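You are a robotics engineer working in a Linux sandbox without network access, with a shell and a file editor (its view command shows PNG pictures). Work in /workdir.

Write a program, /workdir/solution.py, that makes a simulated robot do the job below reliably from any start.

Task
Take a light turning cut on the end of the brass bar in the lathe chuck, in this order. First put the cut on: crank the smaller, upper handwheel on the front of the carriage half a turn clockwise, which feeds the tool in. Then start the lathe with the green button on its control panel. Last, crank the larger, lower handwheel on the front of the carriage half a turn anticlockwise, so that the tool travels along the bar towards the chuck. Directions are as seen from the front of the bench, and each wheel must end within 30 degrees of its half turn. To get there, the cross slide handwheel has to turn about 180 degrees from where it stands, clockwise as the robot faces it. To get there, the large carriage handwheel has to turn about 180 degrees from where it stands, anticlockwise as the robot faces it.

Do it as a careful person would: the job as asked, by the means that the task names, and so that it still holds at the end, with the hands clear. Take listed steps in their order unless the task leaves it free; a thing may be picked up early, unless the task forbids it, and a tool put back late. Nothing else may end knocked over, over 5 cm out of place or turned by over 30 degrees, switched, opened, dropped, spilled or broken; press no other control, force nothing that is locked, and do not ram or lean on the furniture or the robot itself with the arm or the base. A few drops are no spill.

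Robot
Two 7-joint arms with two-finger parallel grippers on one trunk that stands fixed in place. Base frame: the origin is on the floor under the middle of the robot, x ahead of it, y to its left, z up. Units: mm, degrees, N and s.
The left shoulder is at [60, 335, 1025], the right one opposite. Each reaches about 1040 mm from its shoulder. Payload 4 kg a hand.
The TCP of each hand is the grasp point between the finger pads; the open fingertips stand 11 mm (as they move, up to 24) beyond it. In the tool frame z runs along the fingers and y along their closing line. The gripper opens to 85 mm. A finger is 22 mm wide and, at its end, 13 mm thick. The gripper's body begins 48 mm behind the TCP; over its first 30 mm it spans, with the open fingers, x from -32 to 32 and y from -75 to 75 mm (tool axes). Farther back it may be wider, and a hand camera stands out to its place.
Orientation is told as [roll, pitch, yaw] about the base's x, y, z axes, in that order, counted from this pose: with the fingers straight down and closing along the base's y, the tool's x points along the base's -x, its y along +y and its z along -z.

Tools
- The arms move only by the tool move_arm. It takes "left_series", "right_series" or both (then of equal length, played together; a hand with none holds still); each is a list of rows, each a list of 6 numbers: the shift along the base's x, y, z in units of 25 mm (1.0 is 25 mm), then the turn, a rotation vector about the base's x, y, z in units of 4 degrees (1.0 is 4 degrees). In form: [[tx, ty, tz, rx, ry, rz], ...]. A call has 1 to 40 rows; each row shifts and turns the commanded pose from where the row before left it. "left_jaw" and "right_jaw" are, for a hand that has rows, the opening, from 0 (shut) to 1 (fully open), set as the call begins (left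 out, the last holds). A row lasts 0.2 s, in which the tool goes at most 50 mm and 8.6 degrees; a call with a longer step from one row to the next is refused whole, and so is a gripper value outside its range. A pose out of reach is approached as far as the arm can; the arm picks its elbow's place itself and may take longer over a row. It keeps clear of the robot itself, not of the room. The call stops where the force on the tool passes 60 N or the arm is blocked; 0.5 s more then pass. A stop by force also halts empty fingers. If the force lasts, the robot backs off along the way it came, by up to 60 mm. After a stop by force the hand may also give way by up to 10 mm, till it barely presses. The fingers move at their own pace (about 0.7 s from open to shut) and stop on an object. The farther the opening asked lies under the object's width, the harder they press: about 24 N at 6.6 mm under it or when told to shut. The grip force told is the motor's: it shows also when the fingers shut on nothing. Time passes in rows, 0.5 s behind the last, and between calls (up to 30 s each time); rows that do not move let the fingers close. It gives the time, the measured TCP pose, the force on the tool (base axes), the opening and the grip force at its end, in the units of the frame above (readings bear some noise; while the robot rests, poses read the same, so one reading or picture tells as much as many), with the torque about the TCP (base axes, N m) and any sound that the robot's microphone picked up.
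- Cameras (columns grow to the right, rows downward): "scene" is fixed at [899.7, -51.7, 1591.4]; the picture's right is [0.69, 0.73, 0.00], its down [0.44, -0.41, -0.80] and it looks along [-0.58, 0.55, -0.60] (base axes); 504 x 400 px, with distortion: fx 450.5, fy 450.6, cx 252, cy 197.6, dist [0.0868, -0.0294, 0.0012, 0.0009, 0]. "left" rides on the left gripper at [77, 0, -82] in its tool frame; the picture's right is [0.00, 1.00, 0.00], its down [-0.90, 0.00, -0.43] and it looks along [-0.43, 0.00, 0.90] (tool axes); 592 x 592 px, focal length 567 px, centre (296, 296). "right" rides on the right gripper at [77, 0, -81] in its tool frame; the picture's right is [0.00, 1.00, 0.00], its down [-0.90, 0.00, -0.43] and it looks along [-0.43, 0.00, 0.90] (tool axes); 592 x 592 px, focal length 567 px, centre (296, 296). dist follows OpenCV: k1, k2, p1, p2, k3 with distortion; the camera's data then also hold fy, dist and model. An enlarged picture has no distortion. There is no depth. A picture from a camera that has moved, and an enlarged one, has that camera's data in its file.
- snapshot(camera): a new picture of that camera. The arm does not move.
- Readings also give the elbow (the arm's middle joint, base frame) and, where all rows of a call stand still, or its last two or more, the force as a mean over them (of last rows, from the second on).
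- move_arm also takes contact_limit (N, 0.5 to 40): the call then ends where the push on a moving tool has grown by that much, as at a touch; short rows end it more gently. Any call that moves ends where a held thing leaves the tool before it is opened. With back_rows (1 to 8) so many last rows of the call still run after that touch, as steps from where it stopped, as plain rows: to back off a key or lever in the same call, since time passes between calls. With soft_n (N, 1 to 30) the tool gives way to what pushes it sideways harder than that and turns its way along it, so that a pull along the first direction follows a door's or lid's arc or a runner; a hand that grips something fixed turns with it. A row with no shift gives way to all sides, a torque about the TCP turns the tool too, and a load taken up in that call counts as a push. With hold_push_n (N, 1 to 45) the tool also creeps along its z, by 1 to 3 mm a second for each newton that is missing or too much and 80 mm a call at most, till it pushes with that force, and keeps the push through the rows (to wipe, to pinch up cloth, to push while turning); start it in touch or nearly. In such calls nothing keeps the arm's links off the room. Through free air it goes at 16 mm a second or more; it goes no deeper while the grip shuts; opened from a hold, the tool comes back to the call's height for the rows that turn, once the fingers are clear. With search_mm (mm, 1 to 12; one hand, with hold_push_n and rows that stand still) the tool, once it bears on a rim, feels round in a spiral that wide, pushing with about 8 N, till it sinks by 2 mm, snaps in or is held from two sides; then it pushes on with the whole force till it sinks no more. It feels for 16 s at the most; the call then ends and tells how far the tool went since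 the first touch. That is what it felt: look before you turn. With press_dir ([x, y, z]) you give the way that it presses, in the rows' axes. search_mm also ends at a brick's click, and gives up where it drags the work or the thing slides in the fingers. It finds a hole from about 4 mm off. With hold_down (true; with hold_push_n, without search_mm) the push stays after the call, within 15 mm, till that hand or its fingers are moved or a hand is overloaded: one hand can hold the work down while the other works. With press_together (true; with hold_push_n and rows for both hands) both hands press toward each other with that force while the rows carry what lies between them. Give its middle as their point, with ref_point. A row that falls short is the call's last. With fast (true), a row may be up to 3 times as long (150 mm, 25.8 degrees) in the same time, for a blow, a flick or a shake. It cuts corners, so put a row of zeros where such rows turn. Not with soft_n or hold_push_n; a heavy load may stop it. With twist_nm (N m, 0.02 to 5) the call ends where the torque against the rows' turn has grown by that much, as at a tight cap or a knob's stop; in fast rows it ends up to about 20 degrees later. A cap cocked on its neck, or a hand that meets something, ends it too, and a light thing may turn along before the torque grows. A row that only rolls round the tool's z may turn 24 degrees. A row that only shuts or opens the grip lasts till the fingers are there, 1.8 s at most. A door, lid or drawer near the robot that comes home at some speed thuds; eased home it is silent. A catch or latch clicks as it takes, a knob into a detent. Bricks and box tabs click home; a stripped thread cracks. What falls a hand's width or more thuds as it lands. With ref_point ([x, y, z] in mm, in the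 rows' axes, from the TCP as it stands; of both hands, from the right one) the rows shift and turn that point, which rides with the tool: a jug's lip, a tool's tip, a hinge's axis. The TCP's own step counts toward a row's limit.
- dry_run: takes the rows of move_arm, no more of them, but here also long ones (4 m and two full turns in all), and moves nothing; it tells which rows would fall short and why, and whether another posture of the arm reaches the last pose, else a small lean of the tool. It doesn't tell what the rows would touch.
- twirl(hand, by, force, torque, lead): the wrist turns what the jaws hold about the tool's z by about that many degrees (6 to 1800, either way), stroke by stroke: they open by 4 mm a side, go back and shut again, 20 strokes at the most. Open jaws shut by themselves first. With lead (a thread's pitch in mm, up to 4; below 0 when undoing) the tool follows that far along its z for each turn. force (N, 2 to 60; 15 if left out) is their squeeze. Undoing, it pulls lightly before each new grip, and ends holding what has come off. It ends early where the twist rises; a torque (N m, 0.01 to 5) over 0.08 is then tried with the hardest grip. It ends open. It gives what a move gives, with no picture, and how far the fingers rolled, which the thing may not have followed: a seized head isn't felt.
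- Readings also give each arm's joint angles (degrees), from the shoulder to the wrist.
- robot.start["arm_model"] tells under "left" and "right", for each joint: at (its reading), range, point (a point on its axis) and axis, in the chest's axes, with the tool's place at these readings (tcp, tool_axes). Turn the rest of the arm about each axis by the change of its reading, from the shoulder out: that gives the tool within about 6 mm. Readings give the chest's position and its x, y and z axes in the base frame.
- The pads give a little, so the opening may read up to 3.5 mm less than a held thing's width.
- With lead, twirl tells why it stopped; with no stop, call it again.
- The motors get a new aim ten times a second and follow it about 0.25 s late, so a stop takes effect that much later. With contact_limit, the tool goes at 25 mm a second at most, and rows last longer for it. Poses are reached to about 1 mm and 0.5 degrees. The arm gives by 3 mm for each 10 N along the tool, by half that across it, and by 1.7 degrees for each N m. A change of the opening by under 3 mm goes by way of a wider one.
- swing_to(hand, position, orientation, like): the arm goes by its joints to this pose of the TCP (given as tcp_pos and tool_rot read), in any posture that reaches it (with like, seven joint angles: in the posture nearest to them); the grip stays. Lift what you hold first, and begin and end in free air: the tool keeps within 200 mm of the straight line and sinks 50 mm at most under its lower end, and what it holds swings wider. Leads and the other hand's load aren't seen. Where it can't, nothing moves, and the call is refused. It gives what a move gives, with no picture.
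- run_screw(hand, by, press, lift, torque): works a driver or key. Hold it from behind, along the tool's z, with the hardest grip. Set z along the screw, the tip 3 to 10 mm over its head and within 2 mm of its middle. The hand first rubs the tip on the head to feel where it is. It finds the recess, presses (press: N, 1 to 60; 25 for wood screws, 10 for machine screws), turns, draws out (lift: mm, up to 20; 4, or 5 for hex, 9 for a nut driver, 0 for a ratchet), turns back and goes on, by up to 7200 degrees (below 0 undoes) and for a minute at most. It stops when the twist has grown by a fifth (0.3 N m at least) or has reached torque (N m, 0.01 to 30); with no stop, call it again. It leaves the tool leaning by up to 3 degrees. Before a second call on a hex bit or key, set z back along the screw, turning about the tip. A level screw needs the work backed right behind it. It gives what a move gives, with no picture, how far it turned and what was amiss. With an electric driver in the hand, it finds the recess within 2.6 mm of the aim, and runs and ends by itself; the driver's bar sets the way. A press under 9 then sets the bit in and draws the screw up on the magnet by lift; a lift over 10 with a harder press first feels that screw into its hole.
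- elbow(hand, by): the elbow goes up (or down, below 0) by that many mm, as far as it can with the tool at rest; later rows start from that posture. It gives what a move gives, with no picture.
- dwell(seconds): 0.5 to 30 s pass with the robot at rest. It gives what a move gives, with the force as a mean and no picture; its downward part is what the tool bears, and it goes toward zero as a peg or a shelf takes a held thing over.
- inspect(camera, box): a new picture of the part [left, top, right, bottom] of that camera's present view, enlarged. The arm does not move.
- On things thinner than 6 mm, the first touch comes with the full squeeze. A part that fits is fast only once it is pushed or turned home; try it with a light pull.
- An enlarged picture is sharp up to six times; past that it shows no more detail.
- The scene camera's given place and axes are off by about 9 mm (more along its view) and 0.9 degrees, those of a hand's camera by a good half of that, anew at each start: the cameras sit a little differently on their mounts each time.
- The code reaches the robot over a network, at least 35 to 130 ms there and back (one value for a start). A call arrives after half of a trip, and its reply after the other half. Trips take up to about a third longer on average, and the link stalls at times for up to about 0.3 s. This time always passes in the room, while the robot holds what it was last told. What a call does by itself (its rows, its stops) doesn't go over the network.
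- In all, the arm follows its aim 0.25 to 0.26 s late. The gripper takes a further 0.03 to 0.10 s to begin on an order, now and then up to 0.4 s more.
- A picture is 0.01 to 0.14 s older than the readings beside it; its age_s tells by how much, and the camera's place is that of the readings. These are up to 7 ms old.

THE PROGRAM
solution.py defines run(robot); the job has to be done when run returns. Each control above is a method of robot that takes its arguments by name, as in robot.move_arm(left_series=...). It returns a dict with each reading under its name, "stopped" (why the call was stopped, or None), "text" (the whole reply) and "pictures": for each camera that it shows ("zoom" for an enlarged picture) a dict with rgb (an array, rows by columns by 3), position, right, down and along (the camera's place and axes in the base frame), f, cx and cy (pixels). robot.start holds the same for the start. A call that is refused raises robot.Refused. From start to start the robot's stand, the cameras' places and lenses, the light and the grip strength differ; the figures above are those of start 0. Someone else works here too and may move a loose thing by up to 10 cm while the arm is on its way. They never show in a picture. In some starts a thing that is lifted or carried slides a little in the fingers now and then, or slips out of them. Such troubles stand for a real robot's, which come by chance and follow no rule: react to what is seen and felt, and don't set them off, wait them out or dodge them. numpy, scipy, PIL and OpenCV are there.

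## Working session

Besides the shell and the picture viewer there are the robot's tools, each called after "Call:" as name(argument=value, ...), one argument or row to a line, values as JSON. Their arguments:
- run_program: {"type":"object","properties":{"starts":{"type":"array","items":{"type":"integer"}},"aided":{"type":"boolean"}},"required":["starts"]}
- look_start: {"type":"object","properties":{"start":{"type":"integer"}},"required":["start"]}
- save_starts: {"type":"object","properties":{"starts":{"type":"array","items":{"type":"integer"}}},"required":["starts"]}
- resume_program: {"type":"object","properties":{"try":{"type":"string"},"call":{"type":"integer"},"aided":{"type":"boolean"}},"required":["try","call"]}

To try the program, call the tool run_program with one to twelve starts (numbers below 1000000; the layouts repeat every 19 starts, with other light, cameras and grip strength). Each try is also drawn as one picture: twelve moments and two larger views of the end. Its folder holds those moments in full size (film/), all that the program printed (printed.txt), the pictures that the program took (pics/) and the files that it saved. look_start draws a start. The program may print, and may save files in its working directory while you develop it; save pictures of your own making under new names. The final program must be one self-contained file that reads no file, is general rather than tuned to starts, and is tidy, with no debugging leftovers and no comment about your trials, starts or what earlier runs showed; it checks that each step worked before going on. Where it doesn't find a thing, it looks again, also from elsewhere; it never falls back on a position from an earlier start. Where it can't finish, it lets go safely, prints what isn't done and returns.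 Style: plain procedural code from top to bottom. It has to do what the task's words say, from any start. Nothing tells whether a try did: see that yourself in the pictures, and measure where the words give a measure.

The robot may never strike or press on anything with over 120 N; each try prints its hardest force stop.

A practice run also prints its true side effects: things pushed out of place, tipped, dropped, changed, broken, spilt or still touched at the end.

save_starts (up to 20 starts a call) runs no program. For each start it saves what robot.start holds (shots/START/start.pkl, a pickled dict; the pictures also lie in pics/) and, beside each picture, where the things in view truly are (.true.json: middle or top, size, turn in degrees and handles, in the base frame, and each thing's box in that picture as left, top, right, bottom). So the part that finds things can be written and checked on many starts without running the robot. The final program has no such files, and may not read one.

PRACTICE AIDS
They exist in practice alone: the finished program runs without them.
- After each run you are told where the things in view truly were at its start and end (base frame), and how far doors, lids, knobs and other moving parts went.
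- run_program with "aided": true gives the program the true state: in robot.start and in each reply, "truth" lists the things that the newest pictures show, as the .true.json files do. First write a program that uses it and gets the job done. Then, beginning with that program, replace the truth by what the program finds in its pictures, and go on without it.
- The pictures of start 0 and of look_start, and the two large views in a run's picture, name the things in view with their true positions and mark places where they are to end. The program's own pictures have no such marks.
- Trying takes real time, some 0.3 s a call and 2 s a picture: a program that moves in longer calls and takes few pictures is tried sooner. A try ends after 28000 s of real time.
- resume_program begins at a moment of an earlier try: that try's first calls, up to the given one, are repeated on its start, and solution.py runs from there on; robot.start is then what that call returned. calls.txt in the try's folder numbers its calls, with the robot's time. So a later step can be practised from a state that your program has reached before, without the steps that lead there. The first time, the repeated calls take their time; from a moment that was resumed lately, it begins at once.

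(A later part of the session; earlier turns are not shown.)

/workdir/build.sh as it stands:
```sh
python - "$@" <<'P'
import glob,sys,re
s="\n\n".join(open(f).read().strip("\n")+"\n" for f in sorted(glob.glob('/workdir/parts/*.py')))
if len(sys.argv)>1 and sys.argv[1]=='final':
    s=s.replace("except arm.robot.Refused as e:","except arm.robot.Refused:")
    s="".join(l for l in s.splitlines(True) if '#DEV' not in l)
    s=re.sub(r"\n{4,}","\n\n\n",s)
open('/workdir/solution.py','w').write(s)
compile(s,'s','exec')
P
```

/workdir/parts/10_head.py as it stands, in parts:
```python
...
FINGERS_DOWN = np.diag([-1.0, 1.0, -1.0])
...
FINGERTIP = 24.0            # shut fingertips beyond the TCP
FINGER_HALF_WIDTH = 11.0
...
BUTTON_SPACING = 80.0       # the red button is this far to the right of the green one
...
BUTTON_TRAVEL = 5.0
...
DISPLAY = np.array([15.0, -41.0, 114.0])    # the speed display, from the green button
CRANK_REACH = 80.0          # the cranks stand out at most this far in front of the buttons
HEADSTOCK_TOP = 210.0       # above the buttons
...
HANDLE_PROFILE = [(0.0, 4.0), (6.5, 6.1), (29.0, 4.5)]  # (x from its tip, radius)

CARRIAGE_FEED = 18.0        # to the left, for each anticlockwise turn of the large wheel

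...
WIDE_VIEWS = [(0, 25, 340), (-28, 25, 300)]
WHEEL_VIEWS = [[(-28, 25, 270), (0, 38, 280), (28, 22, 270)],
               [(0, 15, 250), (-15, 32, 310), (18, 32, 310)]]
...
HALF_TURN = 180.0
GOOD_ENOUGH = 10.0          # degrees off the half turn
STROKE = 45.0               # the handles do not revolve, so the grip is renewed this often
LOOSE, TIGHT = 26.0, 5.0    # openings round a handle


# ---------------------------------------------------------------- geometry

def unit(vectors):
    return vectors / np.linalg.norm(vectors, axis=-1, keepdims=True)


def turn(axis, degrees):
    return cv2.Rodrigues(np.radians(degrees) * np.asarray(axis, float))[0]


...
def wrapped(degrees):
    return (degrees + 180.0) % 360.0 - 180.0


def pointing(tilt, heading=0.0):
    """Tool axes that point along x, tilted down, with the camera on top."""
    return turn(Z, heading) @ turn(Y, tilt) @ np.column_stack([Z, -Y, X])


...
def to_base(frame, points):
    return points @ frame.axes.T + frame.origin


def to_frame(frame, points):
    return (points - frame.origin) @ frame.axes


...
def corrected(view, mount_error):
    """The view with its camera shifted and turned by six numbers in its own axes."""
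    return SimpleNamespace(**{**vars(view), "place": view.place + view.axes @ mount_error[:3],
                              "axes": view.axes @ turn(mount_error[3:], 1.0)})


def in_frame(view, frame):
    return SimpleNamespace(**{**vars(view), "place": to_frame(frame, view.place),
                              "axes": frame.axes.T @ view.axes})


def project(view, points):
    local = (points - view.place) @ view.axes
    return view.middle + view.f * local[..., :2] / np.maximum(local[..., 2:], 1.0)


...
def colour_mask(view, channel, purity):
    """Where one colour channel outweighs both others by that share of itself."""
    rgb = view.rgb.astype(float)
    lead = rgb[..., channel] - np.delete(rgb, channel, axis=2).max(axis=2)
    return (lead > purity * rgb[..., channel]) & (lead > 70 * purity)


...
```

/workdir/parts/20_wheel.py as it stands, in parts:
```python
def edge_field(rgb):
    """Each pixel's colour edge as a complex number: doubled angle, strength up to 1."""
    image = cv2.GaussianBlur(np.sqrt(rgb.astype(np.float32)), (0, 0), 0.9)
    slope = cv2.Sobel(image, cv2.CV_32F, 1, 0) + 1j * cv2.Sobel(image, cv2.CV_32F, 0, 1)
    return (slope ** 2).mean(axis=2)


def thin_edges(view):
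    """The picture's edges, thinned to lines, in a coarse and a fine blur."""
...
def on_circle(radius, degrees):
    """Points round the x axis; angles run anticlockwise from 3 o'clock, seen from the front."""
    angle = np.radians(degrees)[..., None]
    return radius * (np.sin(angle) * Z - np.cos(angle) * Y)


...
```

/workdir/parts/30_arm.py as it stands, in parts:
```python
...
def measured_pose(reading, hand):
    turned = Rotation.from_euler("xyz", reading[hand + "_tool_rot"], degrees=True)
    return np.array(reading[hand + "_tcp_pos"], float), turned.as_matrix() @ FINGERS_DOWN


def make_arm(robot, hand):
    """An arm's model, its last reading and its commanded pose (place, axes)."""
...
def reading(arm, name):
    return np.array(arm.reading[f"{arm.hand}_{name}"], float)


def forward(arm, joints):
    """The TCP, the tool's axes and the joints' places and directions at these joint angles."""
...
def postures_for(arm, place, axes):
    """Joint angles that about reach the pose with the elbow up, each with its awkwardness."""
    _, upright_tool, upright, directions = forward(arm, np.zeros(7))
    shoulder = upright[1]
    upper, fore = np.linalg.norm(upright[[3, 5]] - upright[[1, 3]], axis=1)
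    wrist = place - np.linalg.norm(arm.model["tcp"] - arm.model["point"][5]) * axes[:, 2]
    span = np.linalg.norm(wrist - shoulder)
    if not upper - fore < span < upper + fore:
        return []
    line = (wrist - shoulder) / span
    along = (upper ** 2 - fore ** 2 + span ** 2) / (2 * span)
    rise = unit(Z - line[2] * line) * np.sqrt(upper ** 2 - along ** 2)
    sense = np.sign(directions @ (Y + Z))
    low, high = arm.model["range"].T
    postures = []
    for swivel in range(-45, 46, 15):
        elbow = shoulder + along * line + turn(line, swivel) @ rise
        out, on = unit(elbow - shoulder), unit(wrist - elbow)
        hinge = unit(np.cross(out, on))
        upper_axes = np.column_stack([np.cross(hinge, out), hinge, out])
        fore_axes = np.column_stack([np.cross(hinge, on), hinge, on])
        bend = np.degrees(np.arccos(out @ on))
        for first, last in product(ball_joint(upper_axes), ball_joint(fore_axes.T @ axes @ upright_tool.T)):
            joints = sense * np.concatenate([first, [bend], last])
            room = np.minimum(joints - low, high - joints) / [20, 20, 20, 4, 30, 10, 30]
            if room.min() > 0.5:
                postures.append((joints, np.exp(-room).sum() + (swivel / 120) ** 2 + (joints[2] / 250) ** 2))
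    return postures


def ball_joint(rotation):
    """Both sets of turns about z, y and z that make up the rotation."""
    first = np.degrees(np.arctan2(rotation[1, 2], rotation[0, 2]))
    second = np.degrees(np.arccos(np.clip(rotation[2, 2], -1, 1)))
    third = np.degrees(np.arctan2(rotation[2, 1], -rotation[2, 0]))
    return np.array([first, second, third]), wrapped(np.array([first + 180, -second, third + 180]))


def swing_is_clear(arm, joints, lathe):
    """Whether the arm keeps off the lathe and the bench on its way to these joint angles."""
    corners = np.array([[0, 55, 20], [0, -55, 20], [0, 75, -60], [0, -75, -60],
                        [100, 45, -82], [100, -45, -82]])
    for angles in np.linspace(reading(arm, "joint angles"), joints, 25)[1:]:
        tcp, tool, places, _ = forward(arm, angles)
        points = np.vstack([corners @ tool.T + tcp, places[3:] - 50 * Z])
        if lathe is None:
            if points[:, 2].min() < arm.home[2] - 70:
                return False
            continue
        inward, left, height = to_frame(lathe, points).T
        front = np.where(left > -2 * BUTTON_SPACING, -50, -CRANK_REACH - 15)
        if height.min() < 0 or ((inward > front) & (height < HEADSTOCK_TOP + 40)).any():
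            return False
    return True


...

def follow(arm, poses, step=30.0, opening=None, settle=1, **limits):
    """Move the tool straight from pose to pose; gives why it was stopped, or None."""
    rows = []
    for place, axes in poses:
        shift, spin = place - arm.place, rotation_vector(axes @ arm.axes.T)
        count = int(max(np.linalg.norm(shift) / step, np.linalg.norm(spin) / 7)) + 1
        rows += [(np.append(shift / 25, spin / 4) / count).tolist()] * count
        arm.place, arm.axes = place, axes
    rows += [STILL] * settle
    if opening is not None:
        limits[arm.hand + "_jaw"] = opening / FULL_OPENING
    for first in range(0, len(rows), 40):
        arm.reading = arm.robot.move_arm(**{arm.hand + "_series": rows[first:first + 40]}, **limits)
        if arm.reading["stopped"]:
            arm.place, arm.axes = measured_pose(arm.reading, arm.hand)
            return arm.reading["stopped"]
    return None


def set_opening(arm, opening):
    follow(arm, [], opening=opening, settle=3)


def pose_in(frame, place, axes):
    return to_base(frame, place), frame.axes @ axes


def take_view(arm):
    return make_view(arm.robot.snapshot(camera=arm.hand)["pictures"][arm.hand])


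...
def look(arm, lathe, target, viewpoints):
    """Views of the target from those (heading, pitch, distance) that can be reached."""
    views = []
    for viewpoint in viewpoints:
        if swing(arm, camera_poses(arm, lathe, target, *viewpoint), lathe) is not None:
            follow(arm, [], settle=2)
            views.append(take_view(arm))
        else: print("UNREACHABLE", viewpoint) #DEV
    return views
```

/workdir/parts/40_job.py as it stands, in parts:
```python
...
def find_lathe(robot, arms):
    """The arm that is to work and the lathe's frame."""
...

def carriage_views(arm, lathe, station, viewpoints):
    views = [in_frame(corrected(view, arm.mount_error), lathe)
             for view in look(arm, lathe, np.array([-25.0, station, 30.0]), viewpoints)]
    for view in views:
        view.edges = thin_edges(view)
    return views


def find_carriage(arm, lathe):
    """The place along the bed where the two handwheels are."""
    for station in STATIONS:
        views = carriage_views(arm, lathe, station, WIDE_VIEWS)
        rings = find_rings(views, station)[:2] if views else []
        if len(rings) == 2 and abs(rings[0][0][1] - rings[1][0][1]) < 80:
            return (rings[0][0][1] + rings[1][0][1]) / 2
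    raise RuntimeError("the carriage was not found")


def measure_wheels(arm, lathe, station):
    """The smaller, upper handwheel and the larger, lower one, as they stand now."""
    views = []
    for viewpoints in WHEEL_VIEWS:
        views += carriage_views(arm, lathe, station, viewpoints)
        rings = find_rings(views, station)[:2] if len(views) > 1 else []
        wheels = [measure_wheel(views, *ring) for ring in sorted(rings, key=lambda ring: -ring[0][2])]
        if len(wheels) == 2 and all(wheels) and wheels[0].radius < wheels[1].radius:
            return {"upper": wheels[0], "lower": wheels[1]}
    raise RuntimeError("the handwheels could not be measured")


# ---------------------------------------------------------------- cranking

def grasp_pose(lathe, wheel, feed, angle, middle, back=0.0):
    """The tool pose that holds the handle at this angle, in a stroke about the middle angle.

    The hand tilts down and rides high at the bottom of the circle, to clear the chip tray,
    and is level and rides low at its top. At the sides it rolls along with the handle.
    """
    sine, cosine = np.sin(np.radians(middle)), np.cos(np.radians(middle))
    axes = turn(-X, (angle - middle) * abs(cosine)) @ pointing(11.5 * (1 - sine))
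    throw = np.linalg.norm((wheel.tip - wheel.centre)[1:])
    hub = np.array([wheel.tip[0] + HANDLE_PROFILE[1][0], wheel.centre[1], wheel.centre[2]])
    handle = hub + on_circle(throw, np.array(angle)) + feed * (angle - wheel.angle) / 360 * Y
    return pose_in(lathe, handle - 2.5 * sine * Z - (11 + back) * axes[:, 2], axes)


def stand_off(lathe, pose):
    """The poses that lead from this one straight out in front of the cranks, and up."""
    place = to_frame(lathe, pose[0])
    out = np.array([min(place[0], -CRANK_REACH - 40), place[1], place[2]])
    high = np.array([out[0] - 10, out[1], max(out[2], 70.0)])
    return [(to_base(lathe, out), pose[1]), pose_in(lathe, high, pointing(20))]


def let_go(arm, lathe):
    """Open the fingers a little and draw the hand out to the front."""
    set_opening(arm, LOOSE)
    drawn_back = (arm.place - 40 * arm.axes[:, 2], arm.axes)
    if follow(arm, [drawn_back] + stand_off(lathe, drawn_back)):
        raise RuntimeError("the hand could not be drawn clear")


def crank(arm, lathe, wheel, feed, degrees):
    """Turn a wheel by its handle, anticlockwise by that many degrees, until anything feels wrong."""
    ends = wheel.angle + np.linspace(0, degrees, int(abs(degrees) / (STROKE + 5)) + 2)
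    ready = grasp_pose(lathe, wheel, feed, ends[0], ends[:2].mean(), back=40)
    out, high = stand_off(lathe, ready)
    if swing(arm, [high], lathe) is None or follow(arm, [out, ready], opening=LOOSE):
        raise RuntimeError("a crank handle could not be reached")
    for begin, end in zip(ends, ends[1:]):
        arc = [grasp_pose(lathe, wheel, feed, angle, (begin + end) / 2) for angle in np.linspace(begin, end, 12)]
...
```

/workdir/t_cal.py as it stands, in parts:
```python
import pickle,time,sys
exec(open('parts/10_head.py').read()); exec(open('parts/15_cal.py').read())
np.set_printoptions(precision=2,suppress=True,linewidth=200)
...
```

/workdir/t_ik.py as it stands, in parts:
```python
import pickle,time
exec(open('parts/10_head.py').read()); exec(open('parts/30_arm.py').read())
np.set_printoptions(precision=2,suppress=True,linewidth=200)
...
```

```bash
cd /workdir && python - <<'E'
p='parts/10_head.py'
s=open(p).read()
s=s.replace("CARRIAGE_FEED = 18.0 ","CARRIAGE_FEED = 20.0 ")
s=s.replace('''LOOSE, TIGHT = 26.0, 5.0    # openings round a handle
''','''LOOSE, TIGHT = 26.0, 5.0    # openings round a handle
GRIP_DEPTH = 14.5           # the thick part of a handle lies this far beyond the TCP
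CRANK_FORCE = 25.0          # a wheel that needs more is not forced
''')
s=s.replace('''WHEEL_VIEWS =''','''DISPLAY_VIEWS = [(0, 20, 290), (20, 30, 310), (-20, 30, 310)]
WHEEL_VIEWS =''')
open(p,'w').write(s)

p='parts/30_arm.py'
s=open(p).read()
a=s.index("        for first, last in product(ball_joint"); b=s.index("def ball_joint")
s=s[:a]+'''        first = min(ball_joint(upper_axes), key=lambda angles: abs(angles[2]))
        for last in ball_joint(fore_axes.T @ axes @ upright_tool.T):
            joints = sense * np.concatenate([first, [bend], last])
            room = np.minimum(joints - low, high - joints) / [20, 20, 20, 4, 30, 10, 30]
            if room.min() > 0.5:
                postures.append((joints, np.exp(-room).sum() + (swivel / 120) ** 2 + (joints[2] / 250) ** 2))
    return postures


'''+s[b:]
a=s.index("def swing_is_clear"); b=s.index("def follow")
s=s[:a]+'''def outer_points(arm, joints):
    """The corners of the hand and the undersides of the elbow and wrist at these joint angles."""
    corners = np.array([[0, 55, 20], [0, -55, 20], [0, 75, -60], [0, -75, -60],
                        [100, 45, -82], [100, -45, -82]])
    tcp, tool, places, _ = forward(arm, joints)
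    return np.vstack([corners @ tool.T + tcp, places[3:] - 50 * Z])


def route_is_clear(arm, route, lathe):
    """Whether the arm keeps off the lathe and the bench on its way through these postures.

    While the lathe's place is unknown, the arm has to stay as high as it began.
    """
    route = [reading(arm, "joint angles")] + route
    points = np.vstack([outer_points(arm, joints) for begin, end in zip(route, route[1:])
                        for joints in np.linspace(begin, end, 20)[1:]])
    if lathe is None:
        return points[:, 2].min() > min(arm.home[2] - 70, outer_points(arm, route[0])[:, 2].min())
    inward, left, height = to_frame(lathe, points).T
    front = np.where(left > -2 * BUTTON_SPACING, -50, -CRANK_REACH - 15)
    return height.min() > 0 and not np.any((inward > front) & (height < HEADSTOCK_TOP + 40))


def swing_like(arm, joints, pose=None):
    """Go by the joints to this posture, or to the pose near it; False if that is refused."""
    place, axes = pose or forward(arm, joints)[:2]
    angles = Rotation.from_matrix(axes @ FINGERS_DOWN).as_euler("xyz", degrees=True)
    try:
        arm.reading = arm.robot.swing_to(hand=arm.hand, position=place.tolist(),
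                                         orientation=angles.tolist(), like=joints.tolist())
    except arm.robot.Refused as e:
        print("REFUSED", joints.round()) #DEV
        return False
    print("swing" if pose else "  via", round(arm.reading["clock"]), joints.round(), reading(arm, "joint angles").round()) #DEV
    if arm.reading["stopped"]:
        arm.place, arm.axes = measured_pose(arm.reading, arm.hand)
        raise RuntimeError("the arm was stopped on its way: " + arm.reading["stopped"])
    arm.place, arm.axes = place, axes
    return True


def swing(arm, poses, lathe, spare_roll=0.0):
    """Go to the easiest of these base-frame poses; gives its index, or None.

    Where the direct way is not clear, the arm draws itself in and up half way.
    """
    now = reading(arm, "joint angles")
    options = [(awkwardness + np.linalg.norm(joints - now) / 300 + drawn / 100, index, joints, drawn)
               for index, pose in enumerate(poses) for joints, awkwardness in postures_for(arm, *pose)
               for drawn in (0, 15, 30, 45) if abs(joints[6]) + spare_roll < arm.model["range"][6, 1]]
    for _, index, joints, drawn in sorted(options, key=lambda option: option[0]):
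        halfway = (now + joints) / 2
        halfway[1] -= drawn
        halfway[3] += drawn * (1 - halfway[3] / 135)
        detour = [halfway] if drawn else []
        if (route_is_clear(arm, detour + [joints], lathe) and all(swing_like(arm, stop) for stop in detour)
                and swing_like(arm, joints, poses[index])):
            return index
    return None


'''+s[b:]
s=s.replace('''            views.append(take_view(arm))
        else''','''            views.append(take_view(arm))
        else''')
s+='''

def look_calibrated(arm, lathe, target, viewpoints):
    """Like look, but freed of the camera's mount error and given in the lathe's frame."""
    return [in_frame(corrected(view, arm.mount_error), lathe) for view in look(arm, lathe, target, viewpoints)]
'''
open(p,'w').write(s)

p='parts/20_wheel.py'
s=open(p).read()
s=s.replace("def edge_field(rgb)","def edge_field(rgb)")
s=s.rstrip("\n")+'''


def shows_speed(view):
    """Whether the display shows any digit but nought; None if its digits are not made out."""
    cell = 0.25
    left, up = np.meshgrid(np.arange(36, -36, -cell), np.arange(18, -18, -cell))
    face = DISPLAY + np.dstack([np.zeros_like(left), left, up])
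    flat = SimpleNamespace(rgb=cv2.remap(view.rgb, project(view, face).astype(np.float32), None, cv2.INTER_LINEAR))
    glow = flat.rgb.astype(float).sum(axis=2) * colour_mask(flat, 0, 0.2)
    lit = glow > 0.7 * np.percentile(glow, 98)
    cv2.imwrite("display%d.png" % np.random.randint(1000), np.vstack([flat.rgb[..., ::-1], np.dstack([lit * 255] * 3)])) #DEV
    boxes = cv2.connectedComponentsWithStats(lit.astype(np.uint8))[2][1:, :4]
    digits = [lit[top:top + height, first:first + width] for first, top, width, height in boxes
              if height * cell > 8 and width < height]
    if len(digits) < 3:
        return None
    return any(digit[len(digit) // 3:-len(digit) // 3, digit.shape[1] // 2].any() for digit in digits)
'''
open(p,'w').write(s)

p='parts/40_job.py'
s=open(p).read()
a=s.index("def carriage_views"); b=s.index("def find_carriage")
s=s[:a]+s[b:]
s=s.replace("views = carriage_views(arm, lathe, station, WIDE_VIEWS)","views = look_calibrated(arm, lathe, np.array([-25.0, station, 30.0]), WIDE_VIEWS)")
s=s.replace('''        views += carriage_views(arm, lathe, station, viewpoints)
''','''        views += look_calibrated(arm, lathe, np.array([-25.0, station, 30.0]), viewpoints)
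        import pickle; pickle.dump(([{k: x for k, x in vars(v).items() if k != "edges"} for v in views], station), open("w%d.pkl" % arm.reading["clock"], "wb")) #DEV
        for view in views:
            view.edges = thin_edges(view)
''')
a=s.index("# ---------------------------------------------------------------- cranking")
s=s[:a]+'''# ---------------------------------------------------------------- cranking

def grasp_pose(lathe, wheel, feed, angle, middle, back=0.0):
    """The tool pose that holds the handle at this angle, in a stroke about the middle angle.

    At the bottom of the circle the hand tilts down and rides high, to clear the chip tray;
    at the top it is level and rides low. At the sides it rolls along with the handle.
    """
    sine = np.sin(np.radians(middle))
    axes = turn(-X, (angle - middle) * (1 - sine ** 2)) @ pointing(min(15 - 14 * sine, 26))
    throw = np.linalg.norm((wheel.tip - wheel.centre)[1:])
    hub = np.array([wheel.tip[0] + HANDLE_PROFILE[1][0], wheel.centre[1], wheel.centre[2]])
    handle = hub + on_circle(throw, np.array(angle)) + feed * (angle - wheel.angle) / 360 * Y
    return pose_in(lathe, handle - 3 * sine * Z - (GRIP_DEPTH + back) * axes[:, 2], axes)


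def way_out(lathe, place, axes):
    """The poses that lead from this one straight out in front of the cranks, and then up."""
    inward, left, height = to_frame(lathe, place)
    inward = min(inward, -CRANK_REACH - 40)
    return [(to_base(lathe, np.array([inward, left, height])), axes),
            pose_in(lathe, np.array([inward - 10, left, max(height, 70)]), pointing(20))]


def let_go(arm, lathe):
    """Open the fingers a little and draw the hand out to the front."""
    set_opening(arm, LOOSE)
    drawn_back = (arm.place - 40 * arm.axes[:, 2], arm.axes)
    if follow(arm, [drawn_back] + way_out(lathe, *drawn_back)):
        raise RuntimeError("the hand could not be drawn clear")


def report(arm, lathe, what): #DEV
    p, a = measured_pose(arm.reading, arm.hand) #DEV
    print(what, "t%.0f" % arm.reading["clock"], to_frame(lathe, p), "off", (p - arm.place) @ lathe.axes, "F", reading(arm, "ft_force") @ lathe.axes, "M", (reading(arm, "moment") @ lathe.axes * 100).round(), "w", reading(arm, "gripper_width"), reading(arm, "joint angles").round().astype(int)) #DEV


def grip_is_good(arm):
    """Whether the fingers hold something as thick as a handle, without straining."""
    return (abs(reading(arm, "gripper_width") - 2 * HANDLE_PROFILE[1][1]) < 4
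            and np.linalg.norm(reading(arm, "ft_force")) < CRANK_FORCE)


def stroke(arm, arc, lathe):
    """Grip the handle at the first of these poses and take it to the last; False if that fails."""
    if follow(arm, arc[:1], step=4, contact_limit=8):
        print("touch", arm.reading["stopped"]) #DEV
        return False
    set_opening(arm, TIGHT)
    report(arm, lathe, "shut") #DEV
    if not grip_is_good(arm) or follow(arm, arc[1:], contact_limit=CRANK_FORCE):
        report(arm, lathe, "LOST %s" % arm.reading["stopped"]) #DEV
        return False
    onward = unit(arc[-1][0] - arc[-2][0])
    for _ in range(4):      # the arm gives under the load, so it is aimed further until it is there
        lag = (arc[-1][0] - reading(arm, "tcp_pos")) @ onward
        report(arm, lathe, "   lag %.1f" % lag) #DEV
        if lag < 1.0 or not grip_is_good(arm):
            break
        if follow(arm, [(arm.place + lag * onward, arm.axes)], step=3, contact_limit=CRANK_FORCE):
            return False
    arrived = lag < 3.0 and grip_is_good(arm)
    follow(arm, [measured_pose(arm.reading, arm.hand)], step=4)
    set_opening(arm, LOOSE)
    return arrived


def crank(arm, lathe, wheel, feed, degrees):
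    """Turn a wheel by its handle, anticlockwise by that many degrees, or until something feels wrong."""
    ends = wheel.angle + np.linspace(0, degrees, int(abs(degrees) / (STROKE + 5)) + 2)
    ready = grasp_pose(lathe, wheel, feed, ends[0], ends[:2].mean(), back=40)
    out, high = way_out(lathe, *ready)
    if swing(arm, [high], lathe, spare_roll=70) is None or follow(arm, [out, ready], opening=LOOSE):
        raise RuntimeError("a crank handle could not be reached")
    for begin, end in zip(ends, ends[1:]):
        arc = [grasp_pose(lathe, wheel, feed, angle, (begin + end) / 2) for angle in np.linspace(begin, end, 12)]
        if not stroke(arm, arc, lathe):
            break
    let_go(arm, lathe)


def still_to_turn(wheel, first, degrees):
    """What is left of a turn by that many degrees from where the wheel first stood."""
    return degrees / 2 - wrapped(wheel.angle - first.angle - degrees / 2)


def half_turn(arm, lathe, station, wheels, name, degrees, feed):
    """Crank a wheel until the pictures show its half turn; gives both wheels as last measured."""
    first, left = wheels[name], degrees
    for _ in range(5):
        crank(arm, lathe, wheels[name], feed, left)
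        wheels = measure_wheels(arm, lathe, station)
        left = still_to_turn(wheels[name], first, degrees)
        print(f"The {name} wheel has turned {abs(degrees - left):.0f} degrees.")
        if abs(left) < GOOD_ENOUGH:
            return wheels
    raise RuntimeError(f"the {name} wheel is still {abs(left):.0f} degrees off its half turn")


# ---------------------------------------------------------------- starting the lathe

def press_poses(lathe, inward):
    """Tool poses that put the leading edge of the shut fingertips this far into the green button."""
    poses = []
    for tilt, roll in [(20, 0), (30, 0), (30, 180), (40, 180), (50, 180)]:
        edge = pointing(tilt) @ [FINGER_HALF_WIDTH, 0, FINGERTIP]
        poses.append(pose_in(lathe, inward * X - edge, pointing(tilt) @ turn(Z, roll)))
    return poses


def press_green(arm, lathe, force):
    """Press the green button with the shut fingers, up to this force, and come away again."""
    clear, near, home = (press_poses(lathe, inward) for inward in (-65, -10, BUTTON_TRAVEL + 10))
    way = swing(arm, clear, lathe)
    if way is None or follow(arm, [near[way]], opening=0, settle=2):
        raise RuntimeError("the green button could not be reached")
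    report(arm, lathe, "before %d" % way) #DEV
    follow(arm, [home[way]], step=1.5, contact_limit=force)
    report(arm, lathe, "pressed %s" % ("click" in arm.reading["text"])) #DEV
    if follow(arm, [clear[way]]):
        raise RuntimeError("the hand could not be drawn clear")


def is_running(arm, lathe):
    for viewpoint in DISPLAY_VIEWS:
        for view in look_calibrated(arm, lathe, DISPLAY, [viewpoint]):
            running = shows_speed(view)
            if running is not None:
                return running
    raise RuntimeError("the speed display could not be read")


def start_lathe(arm, lathe):
    for force in (15, 20, 25):
        press_green(arm, lathe, force)
        if is_running(arm, lathe):
            print("The lathe is running.")
            return
    raise RuntimeError("the lathe did not start")


# ---------------------------------------------------------------- the job

def run(robot):
    np.set_printoptions(precision=1, suppress=True, linewidth=200) #DEV
    arms = [make_arm(robot, "left"), make_arm(robot, "right")]
    arm, lathe = find_lathe(robot, arms)
    station = find_carriage(arm, lathe)
    wheels = measure_wheels(arm, lathe, station)
    wheels = half_turn(arm, lathe, station, wheels, "upper", -HALF_TURN, 0.0)
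    print("running before", is_running(arm, lathe)) #DEV
    start_lathe(arm, lathe)
    wheels = half_turn(arm, lathe, station, wheels, "lower", HALF_TURN, CARRIAGE_FEED)
    swing(arm, [(arm.home, turn(Z, yaw) @ FINGERS_DOWN) for yaw in range(0, 360, 90)], lathe)
'''
open(p,'w').write(s)
E
sh build.sh
```

```text
(no output)
```

Call:
run_program(
  starts=[0,1,2],
)

```text
start 0: the program crashed; ended at 160 s after 74 calls; force stops 0; side effects: none; picture: runs/013_start0/film.png
truly, at the start (base frame, mm): cross slide handwheel middle [591.0, 515.0, 998.0], turned to 0.0 degrees (shut 0.0, open 360.0); green start button middle [371.0, 793.0, 932.0], slid to -0.0 (shut 0.0, open 5.0); large carriage handwheel middle [605.0, 550.0, 920.0], turned to 90.0 degrees (shut 0.0, open 360.0); stepped brass bar middle [627.0, 731.0, 1052.0], turned 45.0 degrees; tool post lever middle [638.0, 596.0, 1101.0], turned to 0.0 degrees (shut 0.0, open 90.0); swarf-covered tool holder middle [634.0, 653.0, 1073.0], turned -45.0 degrees; top slide middle [668.0, 600.0, 1038.0], slid to -0.0 (shut -8.0, open 30.0); direction switch middle [429.0, 734.0, 985.0], turned to 45.0 degrees (shut -45.0, open 45.0); feed lever middle [669.0, 490.0, 930.0], turned to 0.0 degrees (shut 0.0, open 50.0); cross slide middle [683.0, 605.0, 1004.0], slid to 0.0 (shut -20.0, open 12.0); chuck jaw middle [610.0, 717.0, 1046.0], slid to 0.0 (shut -1.0, open 9.0); small top slide handwheel middle [746.0, 521.0, 1033.0], turned to 0.0 degrees (shut 0.0, open 360.0); red stop button middle [427.0, 736.0, 932.0], slid to -0.0 (shut 0.0, open 5.0); chuck jaw middle [629.0, 736.0, 1074.0], slid to -0.0 (shut -1.0, open 9.0); lathe chuck middle [599.0, 758.0, 1052.0], turned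 to -0.0 degrees (shut 0.0, open 360.0); speed dial middle [375.0, 788.0, 987.0], turned to 40.0 degrees (shut -120.0, open 120.0)
truly, at the end (base frame, mm): cross slide handwheel middle [588.0, 518.0, 998.0], turned to 176.2 degrees (shut 0.0, open 360.0); green start button middle [371.0, 793.0, 932.0], slid to -0.0 (shut 0.0, open 5.0); large carriage handwheel middle [605.0, 550.0, 920.0], turned to 89.7 degrees (shut 0.0, open 360.0); stepped brass bar middle [627.0, 731.0, 1052.0], turned 45.0 degrees; direction switch middle [429.0, 734.0, 985.0], turned to 45.0 degrees (shut -45.0, open 45.0); speed dial middle [375.0, 788.0, 987.0], turned to 40.0 degrees (shut -120.0, open 120.0); red stop button middle [427.0, 736.0, 932.0], slid to -0.0 (shut 0.0, open 5.0); black rubber mat middle [505.0, 861.0, 1127.0], turned -45.0 degrees; chuck jaw middle [610.0, 717.0, 1046.0], slid to 0.0 (shut -1.0, open 9.0); lathe chuck middle [599.0, 758.0, 1052.0], turned to -0.0 degrees (shut 0.0, open 360.0); swarf-covered tool holder middle [635.0, 654.0, 1073.0], turned -45.0 degrees; tool post lever middle [638.0, 597.0, 1101.0], turned to 0.0 degrees (shut 0.0, open 90.0); red isolator switch middle [174.0, 873.0, 930.0], turned to 90.0 degrees (shut 0.0, open 90.0); chuck jaw middle [629.0, 736.0, 1074.0], slid to -0.0 (shut -1.0, open 9.0); belt door middle [405.0, 959.0, 1015.0], turned to 0.0 degrees (shut 0.0, open 88.0); chuck jaw middle [637.0, 744.0, 1036.0], slid to 0.0 (shut -1.0, open 9.0)
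truly, parts that move: cross slide handwheel turns from 0 (shut) to 360 (open) degrees: 0 at the start, 0 to 176.2 on the way, 176.2 at the end; green start button slides from 0 (shut) to 5 (open) mm: -0 at the start, -0 to -0 on the way, -0 at the end; large carriage handwheel turns from 0 (shut) to 360 (open) degrees: 90 at the start, 89.7 to 90 on the way, 89.7 at the end; tool post lever turns from 0 (shut) to 90 (open) degrees: 0 at the start, 0 to 0 on the way, 0 at the end; top slide slides from -8 (shut) to 30 (open) mm: -0 at the start, -0 to -0 on the way, 0 at the end; direction switch turns from -45 (shut) to 45 (open) degrees: 45 at the start, 45 to 45 on the way, 45 at the end; feed lever turns from 0 (shut) to 50 (open) degrees: 0 at the start, 0 to 0.1 on the way, 0.1 at the end; cross slide slides from -20 (shut) to 12 (open) mm: 0 at the start, 0 to 1 on the way, 1 at the end
 0.9] F [-0.3  0.8  0.9] M [-5.  1.  3.] w 12.6 [ 15  24   7 130 -67 -48  22]
   lag 3.5 t105 [ -82.  -354.5   47.8] off [-0.6 -3.6 -2.3] F [ 2.1 -4.9 -0.5] M [ 4.  5. -8.] w 12.6 [ 14  26   7 131 -68 -50  27]
   lag 1.7 t106 [ -81.9 -352.8   47.1] off [-0.5 -5.3 -2.9] F [ 2.  -7.4  0.7] M [ 7.  1. -9.] w 12.6 [ 14  26   7 131 -67 -50  27]
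   lag 0.1 t107 [ -81.9 -351.1   47.1] off [-0.5 -5.4 -2.8] F [ 1.8 -6.6 -0.8] M [10.  6. -9.] w 12.9 [ 14  26   7 131 -67 -50  27]
shut t112 [ -82.  -350.6   49. ] off [-0.6 -0.5 -1.1] F [-0.4  0.8  0.2] M [-3.  1. -7.] w 12.6 [ 12  25   6 133 -62 -50  17]
   lag 4.5 t115 [ -82.  -338.1   55. ] off [-0.6 -4.3 -2.1] F [ 0.3 -5.4 -4.4] M [  4.   8. -10.] w 12.6 [ 13  24   8 133 -66 -49  27]
   lag -0.4 t117 [ -82.  -334.7   58.5] off [-0.6 -4.  -1.8] F [ 2.  -5.4 -4. ] M [ 4.  1. -9.] w 12.6 [ 13  23   8 133 -66 -49  27]
shut t123 [ -82.7 -331.8   54.6] off [-0.8  0.   0.7] F [-0.8  1.  -0.3] M [-3.  4. 10.] w 12.3 [  5  27   3 142 -44 -62 -13]
   lag 0.6 t126 [ -82.7 -329.4   70.1] off [-0.8 -1.4 -0.8] F [-3.  -2.5 -6.4] M [ 7. 13. -3.] w 13.1 [ 20  27  11 132 -72 -58  40]
swing 136 [   6.   -3.    0.  130. -112.  -36.  -40.] [  14.   -3.    9.  130. -111.  -36.  -40.]
swing 140 [  32.   26.   -0.  119. -105.  -78.    0.] [  31.   26.    0.  119. -105.  -78.    0.]
swing 145 [ 36.  44.   0. 125. -92. -87.  52.] [ 36.  44.   1. 126. -91. -86.  51.]
[0.58, 0.57]
wheel [ -36.6 -350.5   65.3] 29.8 tip [-38.8  24.1  -1.3] angle -176.9 scores 0.65 0.72
wheel [  -2.7 -337.   -14.6] 39.8 tip [-44.5   0.   34.1] angle 90.0 scores 0.63 0.72
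The upper wheel has turned 177 degrees.
swing 159 [  34.  -25.   36.  128. -108.  -67.  -38.] [  34.  -27.   37.  129. -107.  -67.  -37.]
[ WARN:0@101.655] global loadsave.cpp:1063 imwrite_ Unsupported depth image for selected encoder is fallbacked to CV_8U.
running before False
Traceback (most recent call last):
  File "solution.py", line 799, in run
    start_lathe(arm, lathe)
    ~~~~~~~~~~~^^^^^^^^^^^^
  File "solution.py", line 782, in start_lathe
    press_green(arm, lathe, force)
    ~~~~~~~~~~~^^^^^^^^^^^^^^^^^^^
  File "solution.py", line 763, in press_green
    raise RuntimeError("the green button could not be reached")
RuntimeError: the green button could not be reached

start 1: the program ran to its end; ended at 260 s after 127 calls; force stops 0; side effects: none; picture: runs/013_start1/film.png
truly, at the start (base frame, mm): cross slide handwheel middle [832.0, -104.0, 998.0], turned to 0.0 degrees (shut 0.0, open 360.0); green start button middle [874.0, 248.0, 932.0], slid to -0.0 (shut 0.0, open 5.0); large carriage handwheel middle [866.0, -89.0, 920.0], turned to 90.0 degrees (shut 0.0, open 360.0); stepped brass bar middle [1010.0, 23.0, 1052.0], turned 0.0 degrees
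truly, at the end (base frame, mm): cross slide handwheel middle [832.0, -91.0, 998.0], turned to 187.0 degrees (shut 0.0, open 360.0); green start button middle [874.0, 248.0, 932.0], slid to -0.0 (shut 0.0, open 5.0); large carriage handwheel middle [866.0, -79.0, 916.0], turned to -90.6 degrees (shut 0.0, open 360.0); stepped brass bar middle [1010.0, 23.0, 1052.0], turned 0.0 degrees
truly, parts that move: cross slide handwheel turns from 0 (shut) to 360 (open) degrees: 0 at the start, 0 to 187.3 on the way, 187 at the end; green start button slides from 0 (shut) to 5 (open) mm: -0 at the start, -0 to 4.4 on the way, -0 at the end; large carriage handwheel turns from 0 (shut) to 360 (open) degrees: 90 at the start, -90.6 to 90.6 on the way, -90.6 at the end; speed dial turns from -120 (shut) to 120 (open) degrees: 40 at the start, 40 to 40 on the way, 40 at the end; direction switch turns from -45 (shut) to 45 (open) degrees: 45 at the start, 45 to 45 on the way, 45 at the end; red stop button slides from 0 (shut) to 5 (open) mm: -0 at the start, -0 to -0 on the way, -0 at the end; red isolator switch turns from 0 (shut) to 90 (open) degrees: 90 at the start, 90 to 90 on the way, 90 at the end; belt door turns from 0 (shut) to 88 (open) degrees: 0 at the start, 0 to 0 on the way, 0 at the end
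-0.9 -0.1 -0.5] F [-0.2  0.4  0.2] M [  8.  -1. -14.] w 13.0 [ 33  70 -22  68 -43 -68  48]
   lag 9.1 t185 [ -56.2 -316.8   13.9] off [-1.  -6.5  6.5] F [ 2.6 -7.3  3.9] M [-20.  -8. -10.] w 13.0 [ 30  69 -23  72 -39 -69  37]
   lag -0.9 t186 [ -56.2 -308.4    8.3] off [-1.  -5.1  6.7] F [ 3.1 -7.1  4.5] M [-24.  -8.  -9.] w 12.4 [ 29  70 -24  73 -37 -70  36]
shut t192 [ -55.6 -309.8   11.3] off [-0.6  1.4  0.5] F [-1.   2.6  0. ] M [ 3.  5. -5.] w 12.7 [ 33  66 -20  70 -53 -63  68]
   lag 4.2 t195 [ -55.6 -297.2   -9.3] off [-0.6 -0.2  4.3] F [-3.1  1.2  5.1] M [-13. -10.   1.] w 12.7 [ 24  68 -29  77 -37 -65  24]
   lag 2.9 t197 [ -55.7 -297.1  -10.6] off [-0.7 -0.9  7.1] F [-1.1 -0.3  7.3] M [-15. -12.   1.] w 12.7 [ 24  68 -29  77 -36 -65  24]
   lag -0.2 t198 [ -55.6 -297.1  -13.8] off [-0.6 -1.4  6.8] F [-0.1 -0.3  6.1] M [-12.  -9.  -1.] w 12.7 [ 24  68 -29  77 -36 -65  23]
shut t204 [ -54.3 -300.6   -9.1] off [ 0.  -1.1 -0.3] F [ 0.9 -1.8 -0.3] M [ -2.   7. -17.] w 12.9 [ 32  65 -23  65 -66 -58  80]
   lag 4.6 t207 [ -54.3 -301.8  -28.9] off [0.  1.9 4.2] F [-4.   1.4  3.4] M [-8.  4.  8.] w 12.9 [ 21  65 -32  76 -44 -53  32]
   lag 2.3 t208 [ -54.1 -303.2  -30.8] off [0.2 3.  6.3] F [-3.6  2.7  5.2] M [-12.  -5.   7.] w 12.7 [ 21  66 -32  76 -44 -53  32]
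   lag 0.2 t209 [ -54.3 -304.4  -32.5] off [0.  3.  6.6] F [-3.5  3.1  5.5] M [-14.  -4.   8.] w 12.9 [ 21  66 -32  76 -44 -53  32]
shut t214 [ -54.8 -307.   -30.5] off [-1.  -1.2 -0.6] F [ 0.3 -1.9  0.4] M [ -2.  -0. -10.] w 12.8 [ 28  64 -28  66 -67 -52  70]
   lag 6.0 t218 [ -54.6 -320.8  -41.2] off [-0.8  6.1 -1.2] F [-6.4  4.3  1.9] M [-10.  -2.  18.] w 12.8 [ 28  66 -28  65 -66 -50  62]
   lag 1.6 t219 [ -54.2 -325.2  -42.6] off [-0.5  7.7 -2.3] F [-7.   9.1  0. ] M [-10.   3.  15.] w 12.8 [ 28  66 -28  64 -66 -50  63]
   lag -0.1 t220 [ -54.3 -326.9  -43.2] off [-0.6  7.6 -2.9] F [-7.3  7.6 -0.2] M [-11.   3.  20.] w 12.8 [ 28  66 -28  64 -67 -50  64]
swing 230 [ 32.  48. -20. 104. -39. -69. -10.] [ 32.  48. -19. 104. -38. -69. -11.]
swing 235 [ 53.  46.   0.  86. -74. -55.  47.] [ 53.  46.  -0.  87. -73. -55.  46.]
swing 239 [ 59.  64.   0.  63. -80. -72.  93.] [ 59.  64.   1.  64. -80. -71.  92.]
[0.66, 0.56]
wheel [ -36.3 -340.8   65.5] 29.8 tip [-39.2  23.8   3.6] angle 171.4 scores 0.63 0.55
wheel [  -2.6 -327.2  -14.5] 39.9 tip [-46.3   0.5 -31.8] angle -90.9 scores 0.53 0.38
The lower wheel has turned 179 degrees.
swing 260 [37.  9. -0. 72. -0. 99. 53.] [38.  8.  3. 73. -1. 99. 55.]

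start 2: the program crashed; ended at 82 s after 40 calls; force stops 0; side effects: none; picture: runs/013_start2/film.png
truly, at the start (base frame, mm): cross slide handwheel middle [732.0, -104.0, 998.0], turned to 0.0 degrees (shut 0.0, open 360.0); green start button middle [774.0, 248.0, 932.0], slid to -0.0 (shut 0.0, open 5.0); large carriage handwheel middle [766.0, -89.0, 920.0], turned to 90.0 degrees (shut 0.0, open 360.0); stepped brass bar middle [910.0, 23.0, 1052.0], turned 0.0 degrees
truly, at the end (base frame, mm): cross slide handwheel middle [732.0, -104.0, 998.0], turned to 0.0 degrees (shut 0.0, open 360.0); green start button middle [774.0, 248.0, 932.0], slid to -0.0 (shut 0.0, open 5.0); large carriage handwheel middle [766.0, -89.0, 920.0], turned to 90.0 degrees (shut 0.0, open 360.0); stepped brass bar middle [910.0, 23.0, 1052.0], turned 0.0 degrees; feed lever middle [769.0, -176.0, 930.0], turned to 0.0 degrees (shut 0.0, open 50.0); tool post lever middle [823.0, -80.0, 1101.0], turned to 0.0 degrees (shut 0.0, open 90.0); top slide middle [847.0, -98.0, 1038.0], slid to -0.0 (shut -8.0, open 30.0); small top slide handwheel middle [846.0, -209.0, 1033.0], turned to 0.0 degrees (shut 0.0, open 360.0); swarf-covered tool holder middle [860.0, -37.0, 1073.0], turned -90.0 degrees; cross slide middle [860.0, -106.0, 1004.0], slid to 0.0 (shut -20.0, open 12.0); lathe carriage middle [889.0, -116.0, 967.0], slid to 5.0 (shut -24.0, open 130.0); chuck jaw middle [888.0, 25.0, 1046.0], slid to 0.0 (shut -1.0, open 9.0); direction switch middle [772.0, 165.0, 985.0], turned to 45.0 degrees (shut -45.0, open 45.0); chuck jaw middle [915.0, 25.0, 1074.0], slid to -0.0 (shut -1.0, open 9.0); red stop button middle [773.0, 168.0, 932.0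], slid to -0.0 (shut 0.0, open 5.0); tailstock quill middle [910.0, -276.0, 1052.0], slid to 0.0 (shut 0.0, open 36.0)
truly, parts that move: cross slide handwheel turns from 0 (shut) to 360 (open) degrees: 0 at the start, 0 to 0 on the way, 0 at the end; green start button slides from 0 (shut) to 5 (open) mm: -0 at the start, -0 to -0 on the way, -0 at the end; large carriage handwheel turns from 0 (shut) to 360 (open) degrees: 90 at the start, 90 to 90 on the way, 90 at the end; speed dial turns from -120 (shut) to 120 (open) degrees: 40 at the start, 40 to 40 on the way, 40 at the end; direction switch turns from -45 (shut) to 45 (open) degrees: 45 at the start, 45 to 45 on the way, 45 at the end; red stop button slides from 0 (shut) to 5 (open) mm: -0 at the start, -0 to -0 on the way, -0 at the end; red isolator switch turns from 0 (shut) to 90 (open) degrees: 90 at the start, 90 to 90 on the way, 90 at the end; belt door turns from 0 (shut) to 88 (open) degrees: 0 at the start, 0 to 0 on the way, 0 at the end
swing 7 [ 21.   0.   0.  99.  15.  50. 152.] [ 26.  -0.   6.  99.  15.  50. 154.]
swing 13 [ 11.  10.  -0. 118.  98.   6. 133.] [  8.  10.  -2. 118. 103.   5. 129.]
swing 21 [ -0.  13.   0. 126.  38. -31.   8.] [ -3.  13.  -2. 126.  40. -31.   7.]
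swing 26 [ 32.  16.  -0. 109.  76.  30.  26.] [ 30.  16.  -1. 109.  77.  30.  26.]
swing 32 [ 23.  18.  -0. 106.  65.  23.  98.] [ 21.  18.  -2. 107.  67.  23.  97.]
panel [-4.7  2.2 -0.6 -0.2 -0.1  0.2] 1197 950 0.7 proud 8.0
swing 38 [50. 18. -0. 98. 48. 26. 59.] [46. 18. -4. 99. 50. 26. 58.]
swing 43 [ 12.  26.  -0. 113.  68. -44.  38.] [ 10.  26.  -2. 113.  68. -44.  39.]
[0.67, 0.62]
swing 49 [ 13.  30.   0. 109.  67. -43.  38.] [ 11.  30.  -2. 109.  68. -43.  39.]
swing 54 [ 39.  22.   0. 102.  87.   6. -20.] [ 39.  22.   0. 102.  87.   6. -20.]
swing 58 [ 63.  44.  -0.  86.  90.  58. -45.] [ 64.  43.   1.  87.  90.  57. -46.]
[0.64, 0.61]
wheel [ -36.  -349.9   65.4] 29.7 tip [-38.8 -23.8   0.2] angle 0.4 scores 0.63 0.62
wheel [  -1.5 -339.5  -16.1] 37.2 tip [-44.9   2.6  35.7] angle 94.1 scores 0.42 0.71
swing 72 [ 46.  28.  -0. 103. 108.  22.   3.] [ 44.  28.  -1. 104. 110.  22.   2.]
swing 76 [ 26.  18.   0. 113.  56. -19.  30.] [ 27.  18.   2. 113.  58. -20.  27.]
swing 81 [ 59.  29.  -0.  95.  84.  41. -35.] [ 59.  28.   1.  96.  84.  40. -35.]
[0.66, 0.64]
wheel [ -36.  -349.9   65.4] 29.7 tip [-38.9 -23.7   0.2] angle 0.6 scores 0.59 0.63
wheel [  -2.1 -339.9  -15.4] 37.1 tip [-44.3   3.   35. ] angle 94.8 scores 0.42 0.66
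Traceback (most recent call last):
  File "solution.py", line 796, in run
    wheels = measure_wheels(arm, lathe, station)
  File "solution.py", line 645, in measure_wheels
    raise RuntimeError("the handwheels could not be measured")
RuntimeError: the handwheels could not be measured
```

```bash
cd /workdir; ls runs/013_start*/; grep -v -E "^swing" runs/013_start1/printed.txt | cut -c1-190 | head -32; grep -v -E "^swing" runs/013_start0/printed.txt | cut -c1-190 | head -14
```

```text
runs/013_start0/:
calls.txt
display936.png
film
film.png
pics
printed.txt
solution.py
w145.pkl
w67.pkl

runs/013_start1/:
calls.txt
display257.png
display350.png
film
film.png
pics
printed.txt
solution.py
w134.pkl
w240.pkl
w56.pkl

runs/013_start2/:
calls.txt
film
film.png
pics
printed.txt
solution.py
w59.pkl
w82.pkl
panel [ 2.4  1.5 -0.3  0.1 -0.1  0.3] 1360 1133 0.7 proud 7.8
[0.67, 0.63]
  via 49 [ 13.  22. -14.  93.  74. -14.  18.] [ 12.  22. -14.  92.  77. -13.  16.]
[0.64, 0.61]
wheel [ -36.3 -350.7   65.5] 29.8 tip [-39.1 -24.    0. ] angle 0.1 scores 0.62 0.63
wheel [  -9.3 -337.2  -10.7] 35.8 tip [-37.5  -0.3  30.1] angle 89.4 scores 0.43 0.68
  via 67 [ 64.  40.  26.  79.  64.  35. -65.] [ 63.  40.  26.  79.  65.  35. -65.]
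shut t75 [ -81.8 -372.2   71.6] off [0.7 0.8 0.2] F [-0.9  1.8  0.1] M [ 4.  3. 17.] w 12.6 [  69   63   56   70   28    6 -102]
   lag 2.6 t78 [ -82.  -370.9   56.5] off [ 0.5 -1.6  2.1] F [ 1.8 -2.2  2.8] M [ 6. -4. 10.] w 12.6 [ 65  66  45  55  39  33 -72]
   lag 2.2 t79 [ -82.1 -370.7   56.2] off [ 0.4 -2.8  3.9] F [ 2.9 -3.2  4.2] M [ 4. -9. -6.] w 12.6 [ 65  67  46  56  39  32 -73]
   lag 1.1 t80 [ -82.1 -370.1   55.2] off [ 0.4 -3.4  4.8] F [ 1.9 -2.5  5.8] M [ 11. -13.  -7.] w 12.6 [ 65  67  46  56  39  31 -74]
   lag -0.6 t80 [ -82.  -369.    53.9] off [ 0.5 -2.9  4.4] F [ 3.2 -3.1  5.5] M [  8. -13.  -5.] w 12.6 [ 66  67  46  57  39  31 -74]
shut t86 [ -80.9 -367.2   59. ] off [1.  0.1 1.4] F [0.2 2.6 0.9] M [ 4. -4. -5.] w 12.2 [ 62  60  41  62  32  21 -81]
   lag 9.0 t89 [ -81.3 -360.1   51.7] off [ 0.6 -9.   1.1] F [ 7.  -6.8  0.5] M [ 6. -8. -8.] w 12.2 [ 62  60  41  61  33  24 -77]
   lag 0.6 t91 [ -81.2 -351.8   47.8] off [ 0.7 -9.7 -2.4] F [ 8.7 -9.  -1.4] M [12. -5. -7.] w 12.2 [ 62  60  42  63  34  22 -77]
shut t96 [ -81.5 -350.3   51. ] off [0.4 0.1 0.4] F [-0.9  0.9  0.2] M [-1.  4. -1.] w 12.7 [ 63  59  44  66  32  17 -82]
   lag 6.9 t99 [ -81.5 -339.5   53.2] off [ 0.4 -5.4 -4.4] F [ 4.  -5.6 -5.5] M [ 11.   1. -12.] w 12.7 [ 61  58  40  66  37  21 -80]
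   lag 2.7 t100 [ -81.8 -336.2   55.9] off [ 0.1 -7.  -6.5] F [ 7.7 -6.7 -5.7] M [ 11.   0. -11.] w 12.7 [ 61  58  40  66  38  21 -79]
   lag -1.3 t101 [ -82.  -333.4   58.7] off [-0.1 -6.2 -5.6] F [ 5.3 -7.4 -5.6] M [ 9.  2. -7.] w 12.7 [ 61  57  41  67  38  21 -79]
shut t107 [ -82.6 -331.4   53.4] off [-0.1  0.7 -1. ] F [ 1.1  0.4 -0.4] M [-4. -0.  0.] w 12.3 [  70   65   62   79   26   -4 -103]
   lag 2.9 t110 [ -82.5 -327.8   68.5] off [-0.   0.6 -2.8] F [-3.1  1.8 -9. ] M [17. 14. 13.] w 12.9 [ 66  63  49  65  40  26 -74]
   lag -2.8 t111 [ -82.6 -328.4   74.2] off [-0.1  0.4 -0. ] F [-4.   2.2 -6.1] M [ 7. 13.  4.] w 12.9 [ 66  62  49  65  40  26 -73]
  via 120 [ 67.  39.  40.  97.  -3. -20. -62.] [ 66.  38.  38.  97.  -4. -20. -60.]
[0.6, 0.58]
wheel [ -36.6 -350.7   65.6] 29.8 tip [-39.4  23.7   3.7] angle 171.1 scores 0.59 0.60
wheel [  -2.3 -337.3  -14.7] 39.8 tip [-44.8   0.   34.4] angle 90.1 scores 0.57 0.64
The upper wheel has turned 189 degrees.
[ WARN:0@99.866] global loadsave.cpp:1063 imwrite_ Unsupported depth image for selected encoder is fallbacked to CV_8U.
running before False
  via 155 [ 14.  32. -17. 111. -53. -54.  23.] [ 16.  32. -15. 111. -53. -53.  22.]
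before 1 t159 [-37.2   0.3   3. ] off [-0.9  0.3  0.5] F [-0.8 -0.3  0.3] M [-2. -1. -3.] w 0.0 [-22  61 -58  92 -48 -46  78]
pressed True t163 [-21.1   0.1   3.2] off [0. 0. 0.] F [-3.4  0.3  1.8] M [-3. -7.  2.] w 0.0 [-21  62 -58  88 -49 -44  80]
panel [ 5.4 -3.4  2.3  0.1 -0.   0.8] 635 520 0.6 proud 8.1
[0.67, 0.59]
  via 63 [-22. -15. -17. 128.  71.  18.   5.] [-22. -15. -17. 128.  71.  17.   5.]
[0.62, 0.62]
wheel [ -35.7 -350.5   65. ] 29.9 tip [-39.1 -24.1   0. ] angle 0.1 scores 0.68 0.74
wheel [  -1.9 -337.1  -14.9] 39.8 tip [-44.5  -0.1  33.9] angle 89.8 scores 0.66 0.68
  via 80 [ 20.   3.  -1. 126.  -5.  -4.  16.] [ 29.   2.   8. 126.   4.  -4.   8.]
shut t90 [ -82.  -373.1   70.4] off [-0.  -0.2 -0.6] F [ 0.6 -0.7  0.1] M [5. 4. 6.] w 12.8 [ 11  26   3 136 -53 -58  -6]
   lag 2.4 t93 [ -82.  -371.3   55.5] off [-0.  -2.1  1.5] F [ 3.8 -2.5  2.4] M [ 2. -6.  3.] w 12.8 [ 22  32   9 126 -76 -59  41]
   lag 1.0 t95 [ -82.1 -370.6   54.3] off [-0.2 -2.7  2.4] F [ 1.8 -2.4  3. ] M [ 6. -8. -3.] w 12.8 [ 22  33   9 127 -75 -60  40]
   lag -0.6 t96 [ -82.1 -369.5   53. ] off [-0.1 -2.2  1.9] F [ 0.9 -3.   3.7] M [ 6. -5. -4.] w 12.5 [ 22  33   9 127 -75 -60  40]
shut t102 [ -82.  -367.8   58.1] off [-0.6 -0.6  0.9] F [-0.3  0.8  0.9] M [-5.  1.  3.] w 12.6 [ 15  24   7 130 -67 -48  22]
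   lag 3.5 t105 [ -82.  -354.5   47.8] off [-0.6 -3.6 -2.3] F [ 2.1 -4.9 -0.5] M [ 4.  5. -8.] w 12.6 [ 14  26   7 131 -68 -50  27]
   lag 1.7 t106 [ -81.9 -352.8   47.1] off [-0.5 -5.3 -2.9] F [ 2.  -7.4  0.7] M [ 7.  1. -9.] w 12.6 [ 14  26   7 131 -67 -50  27]
```

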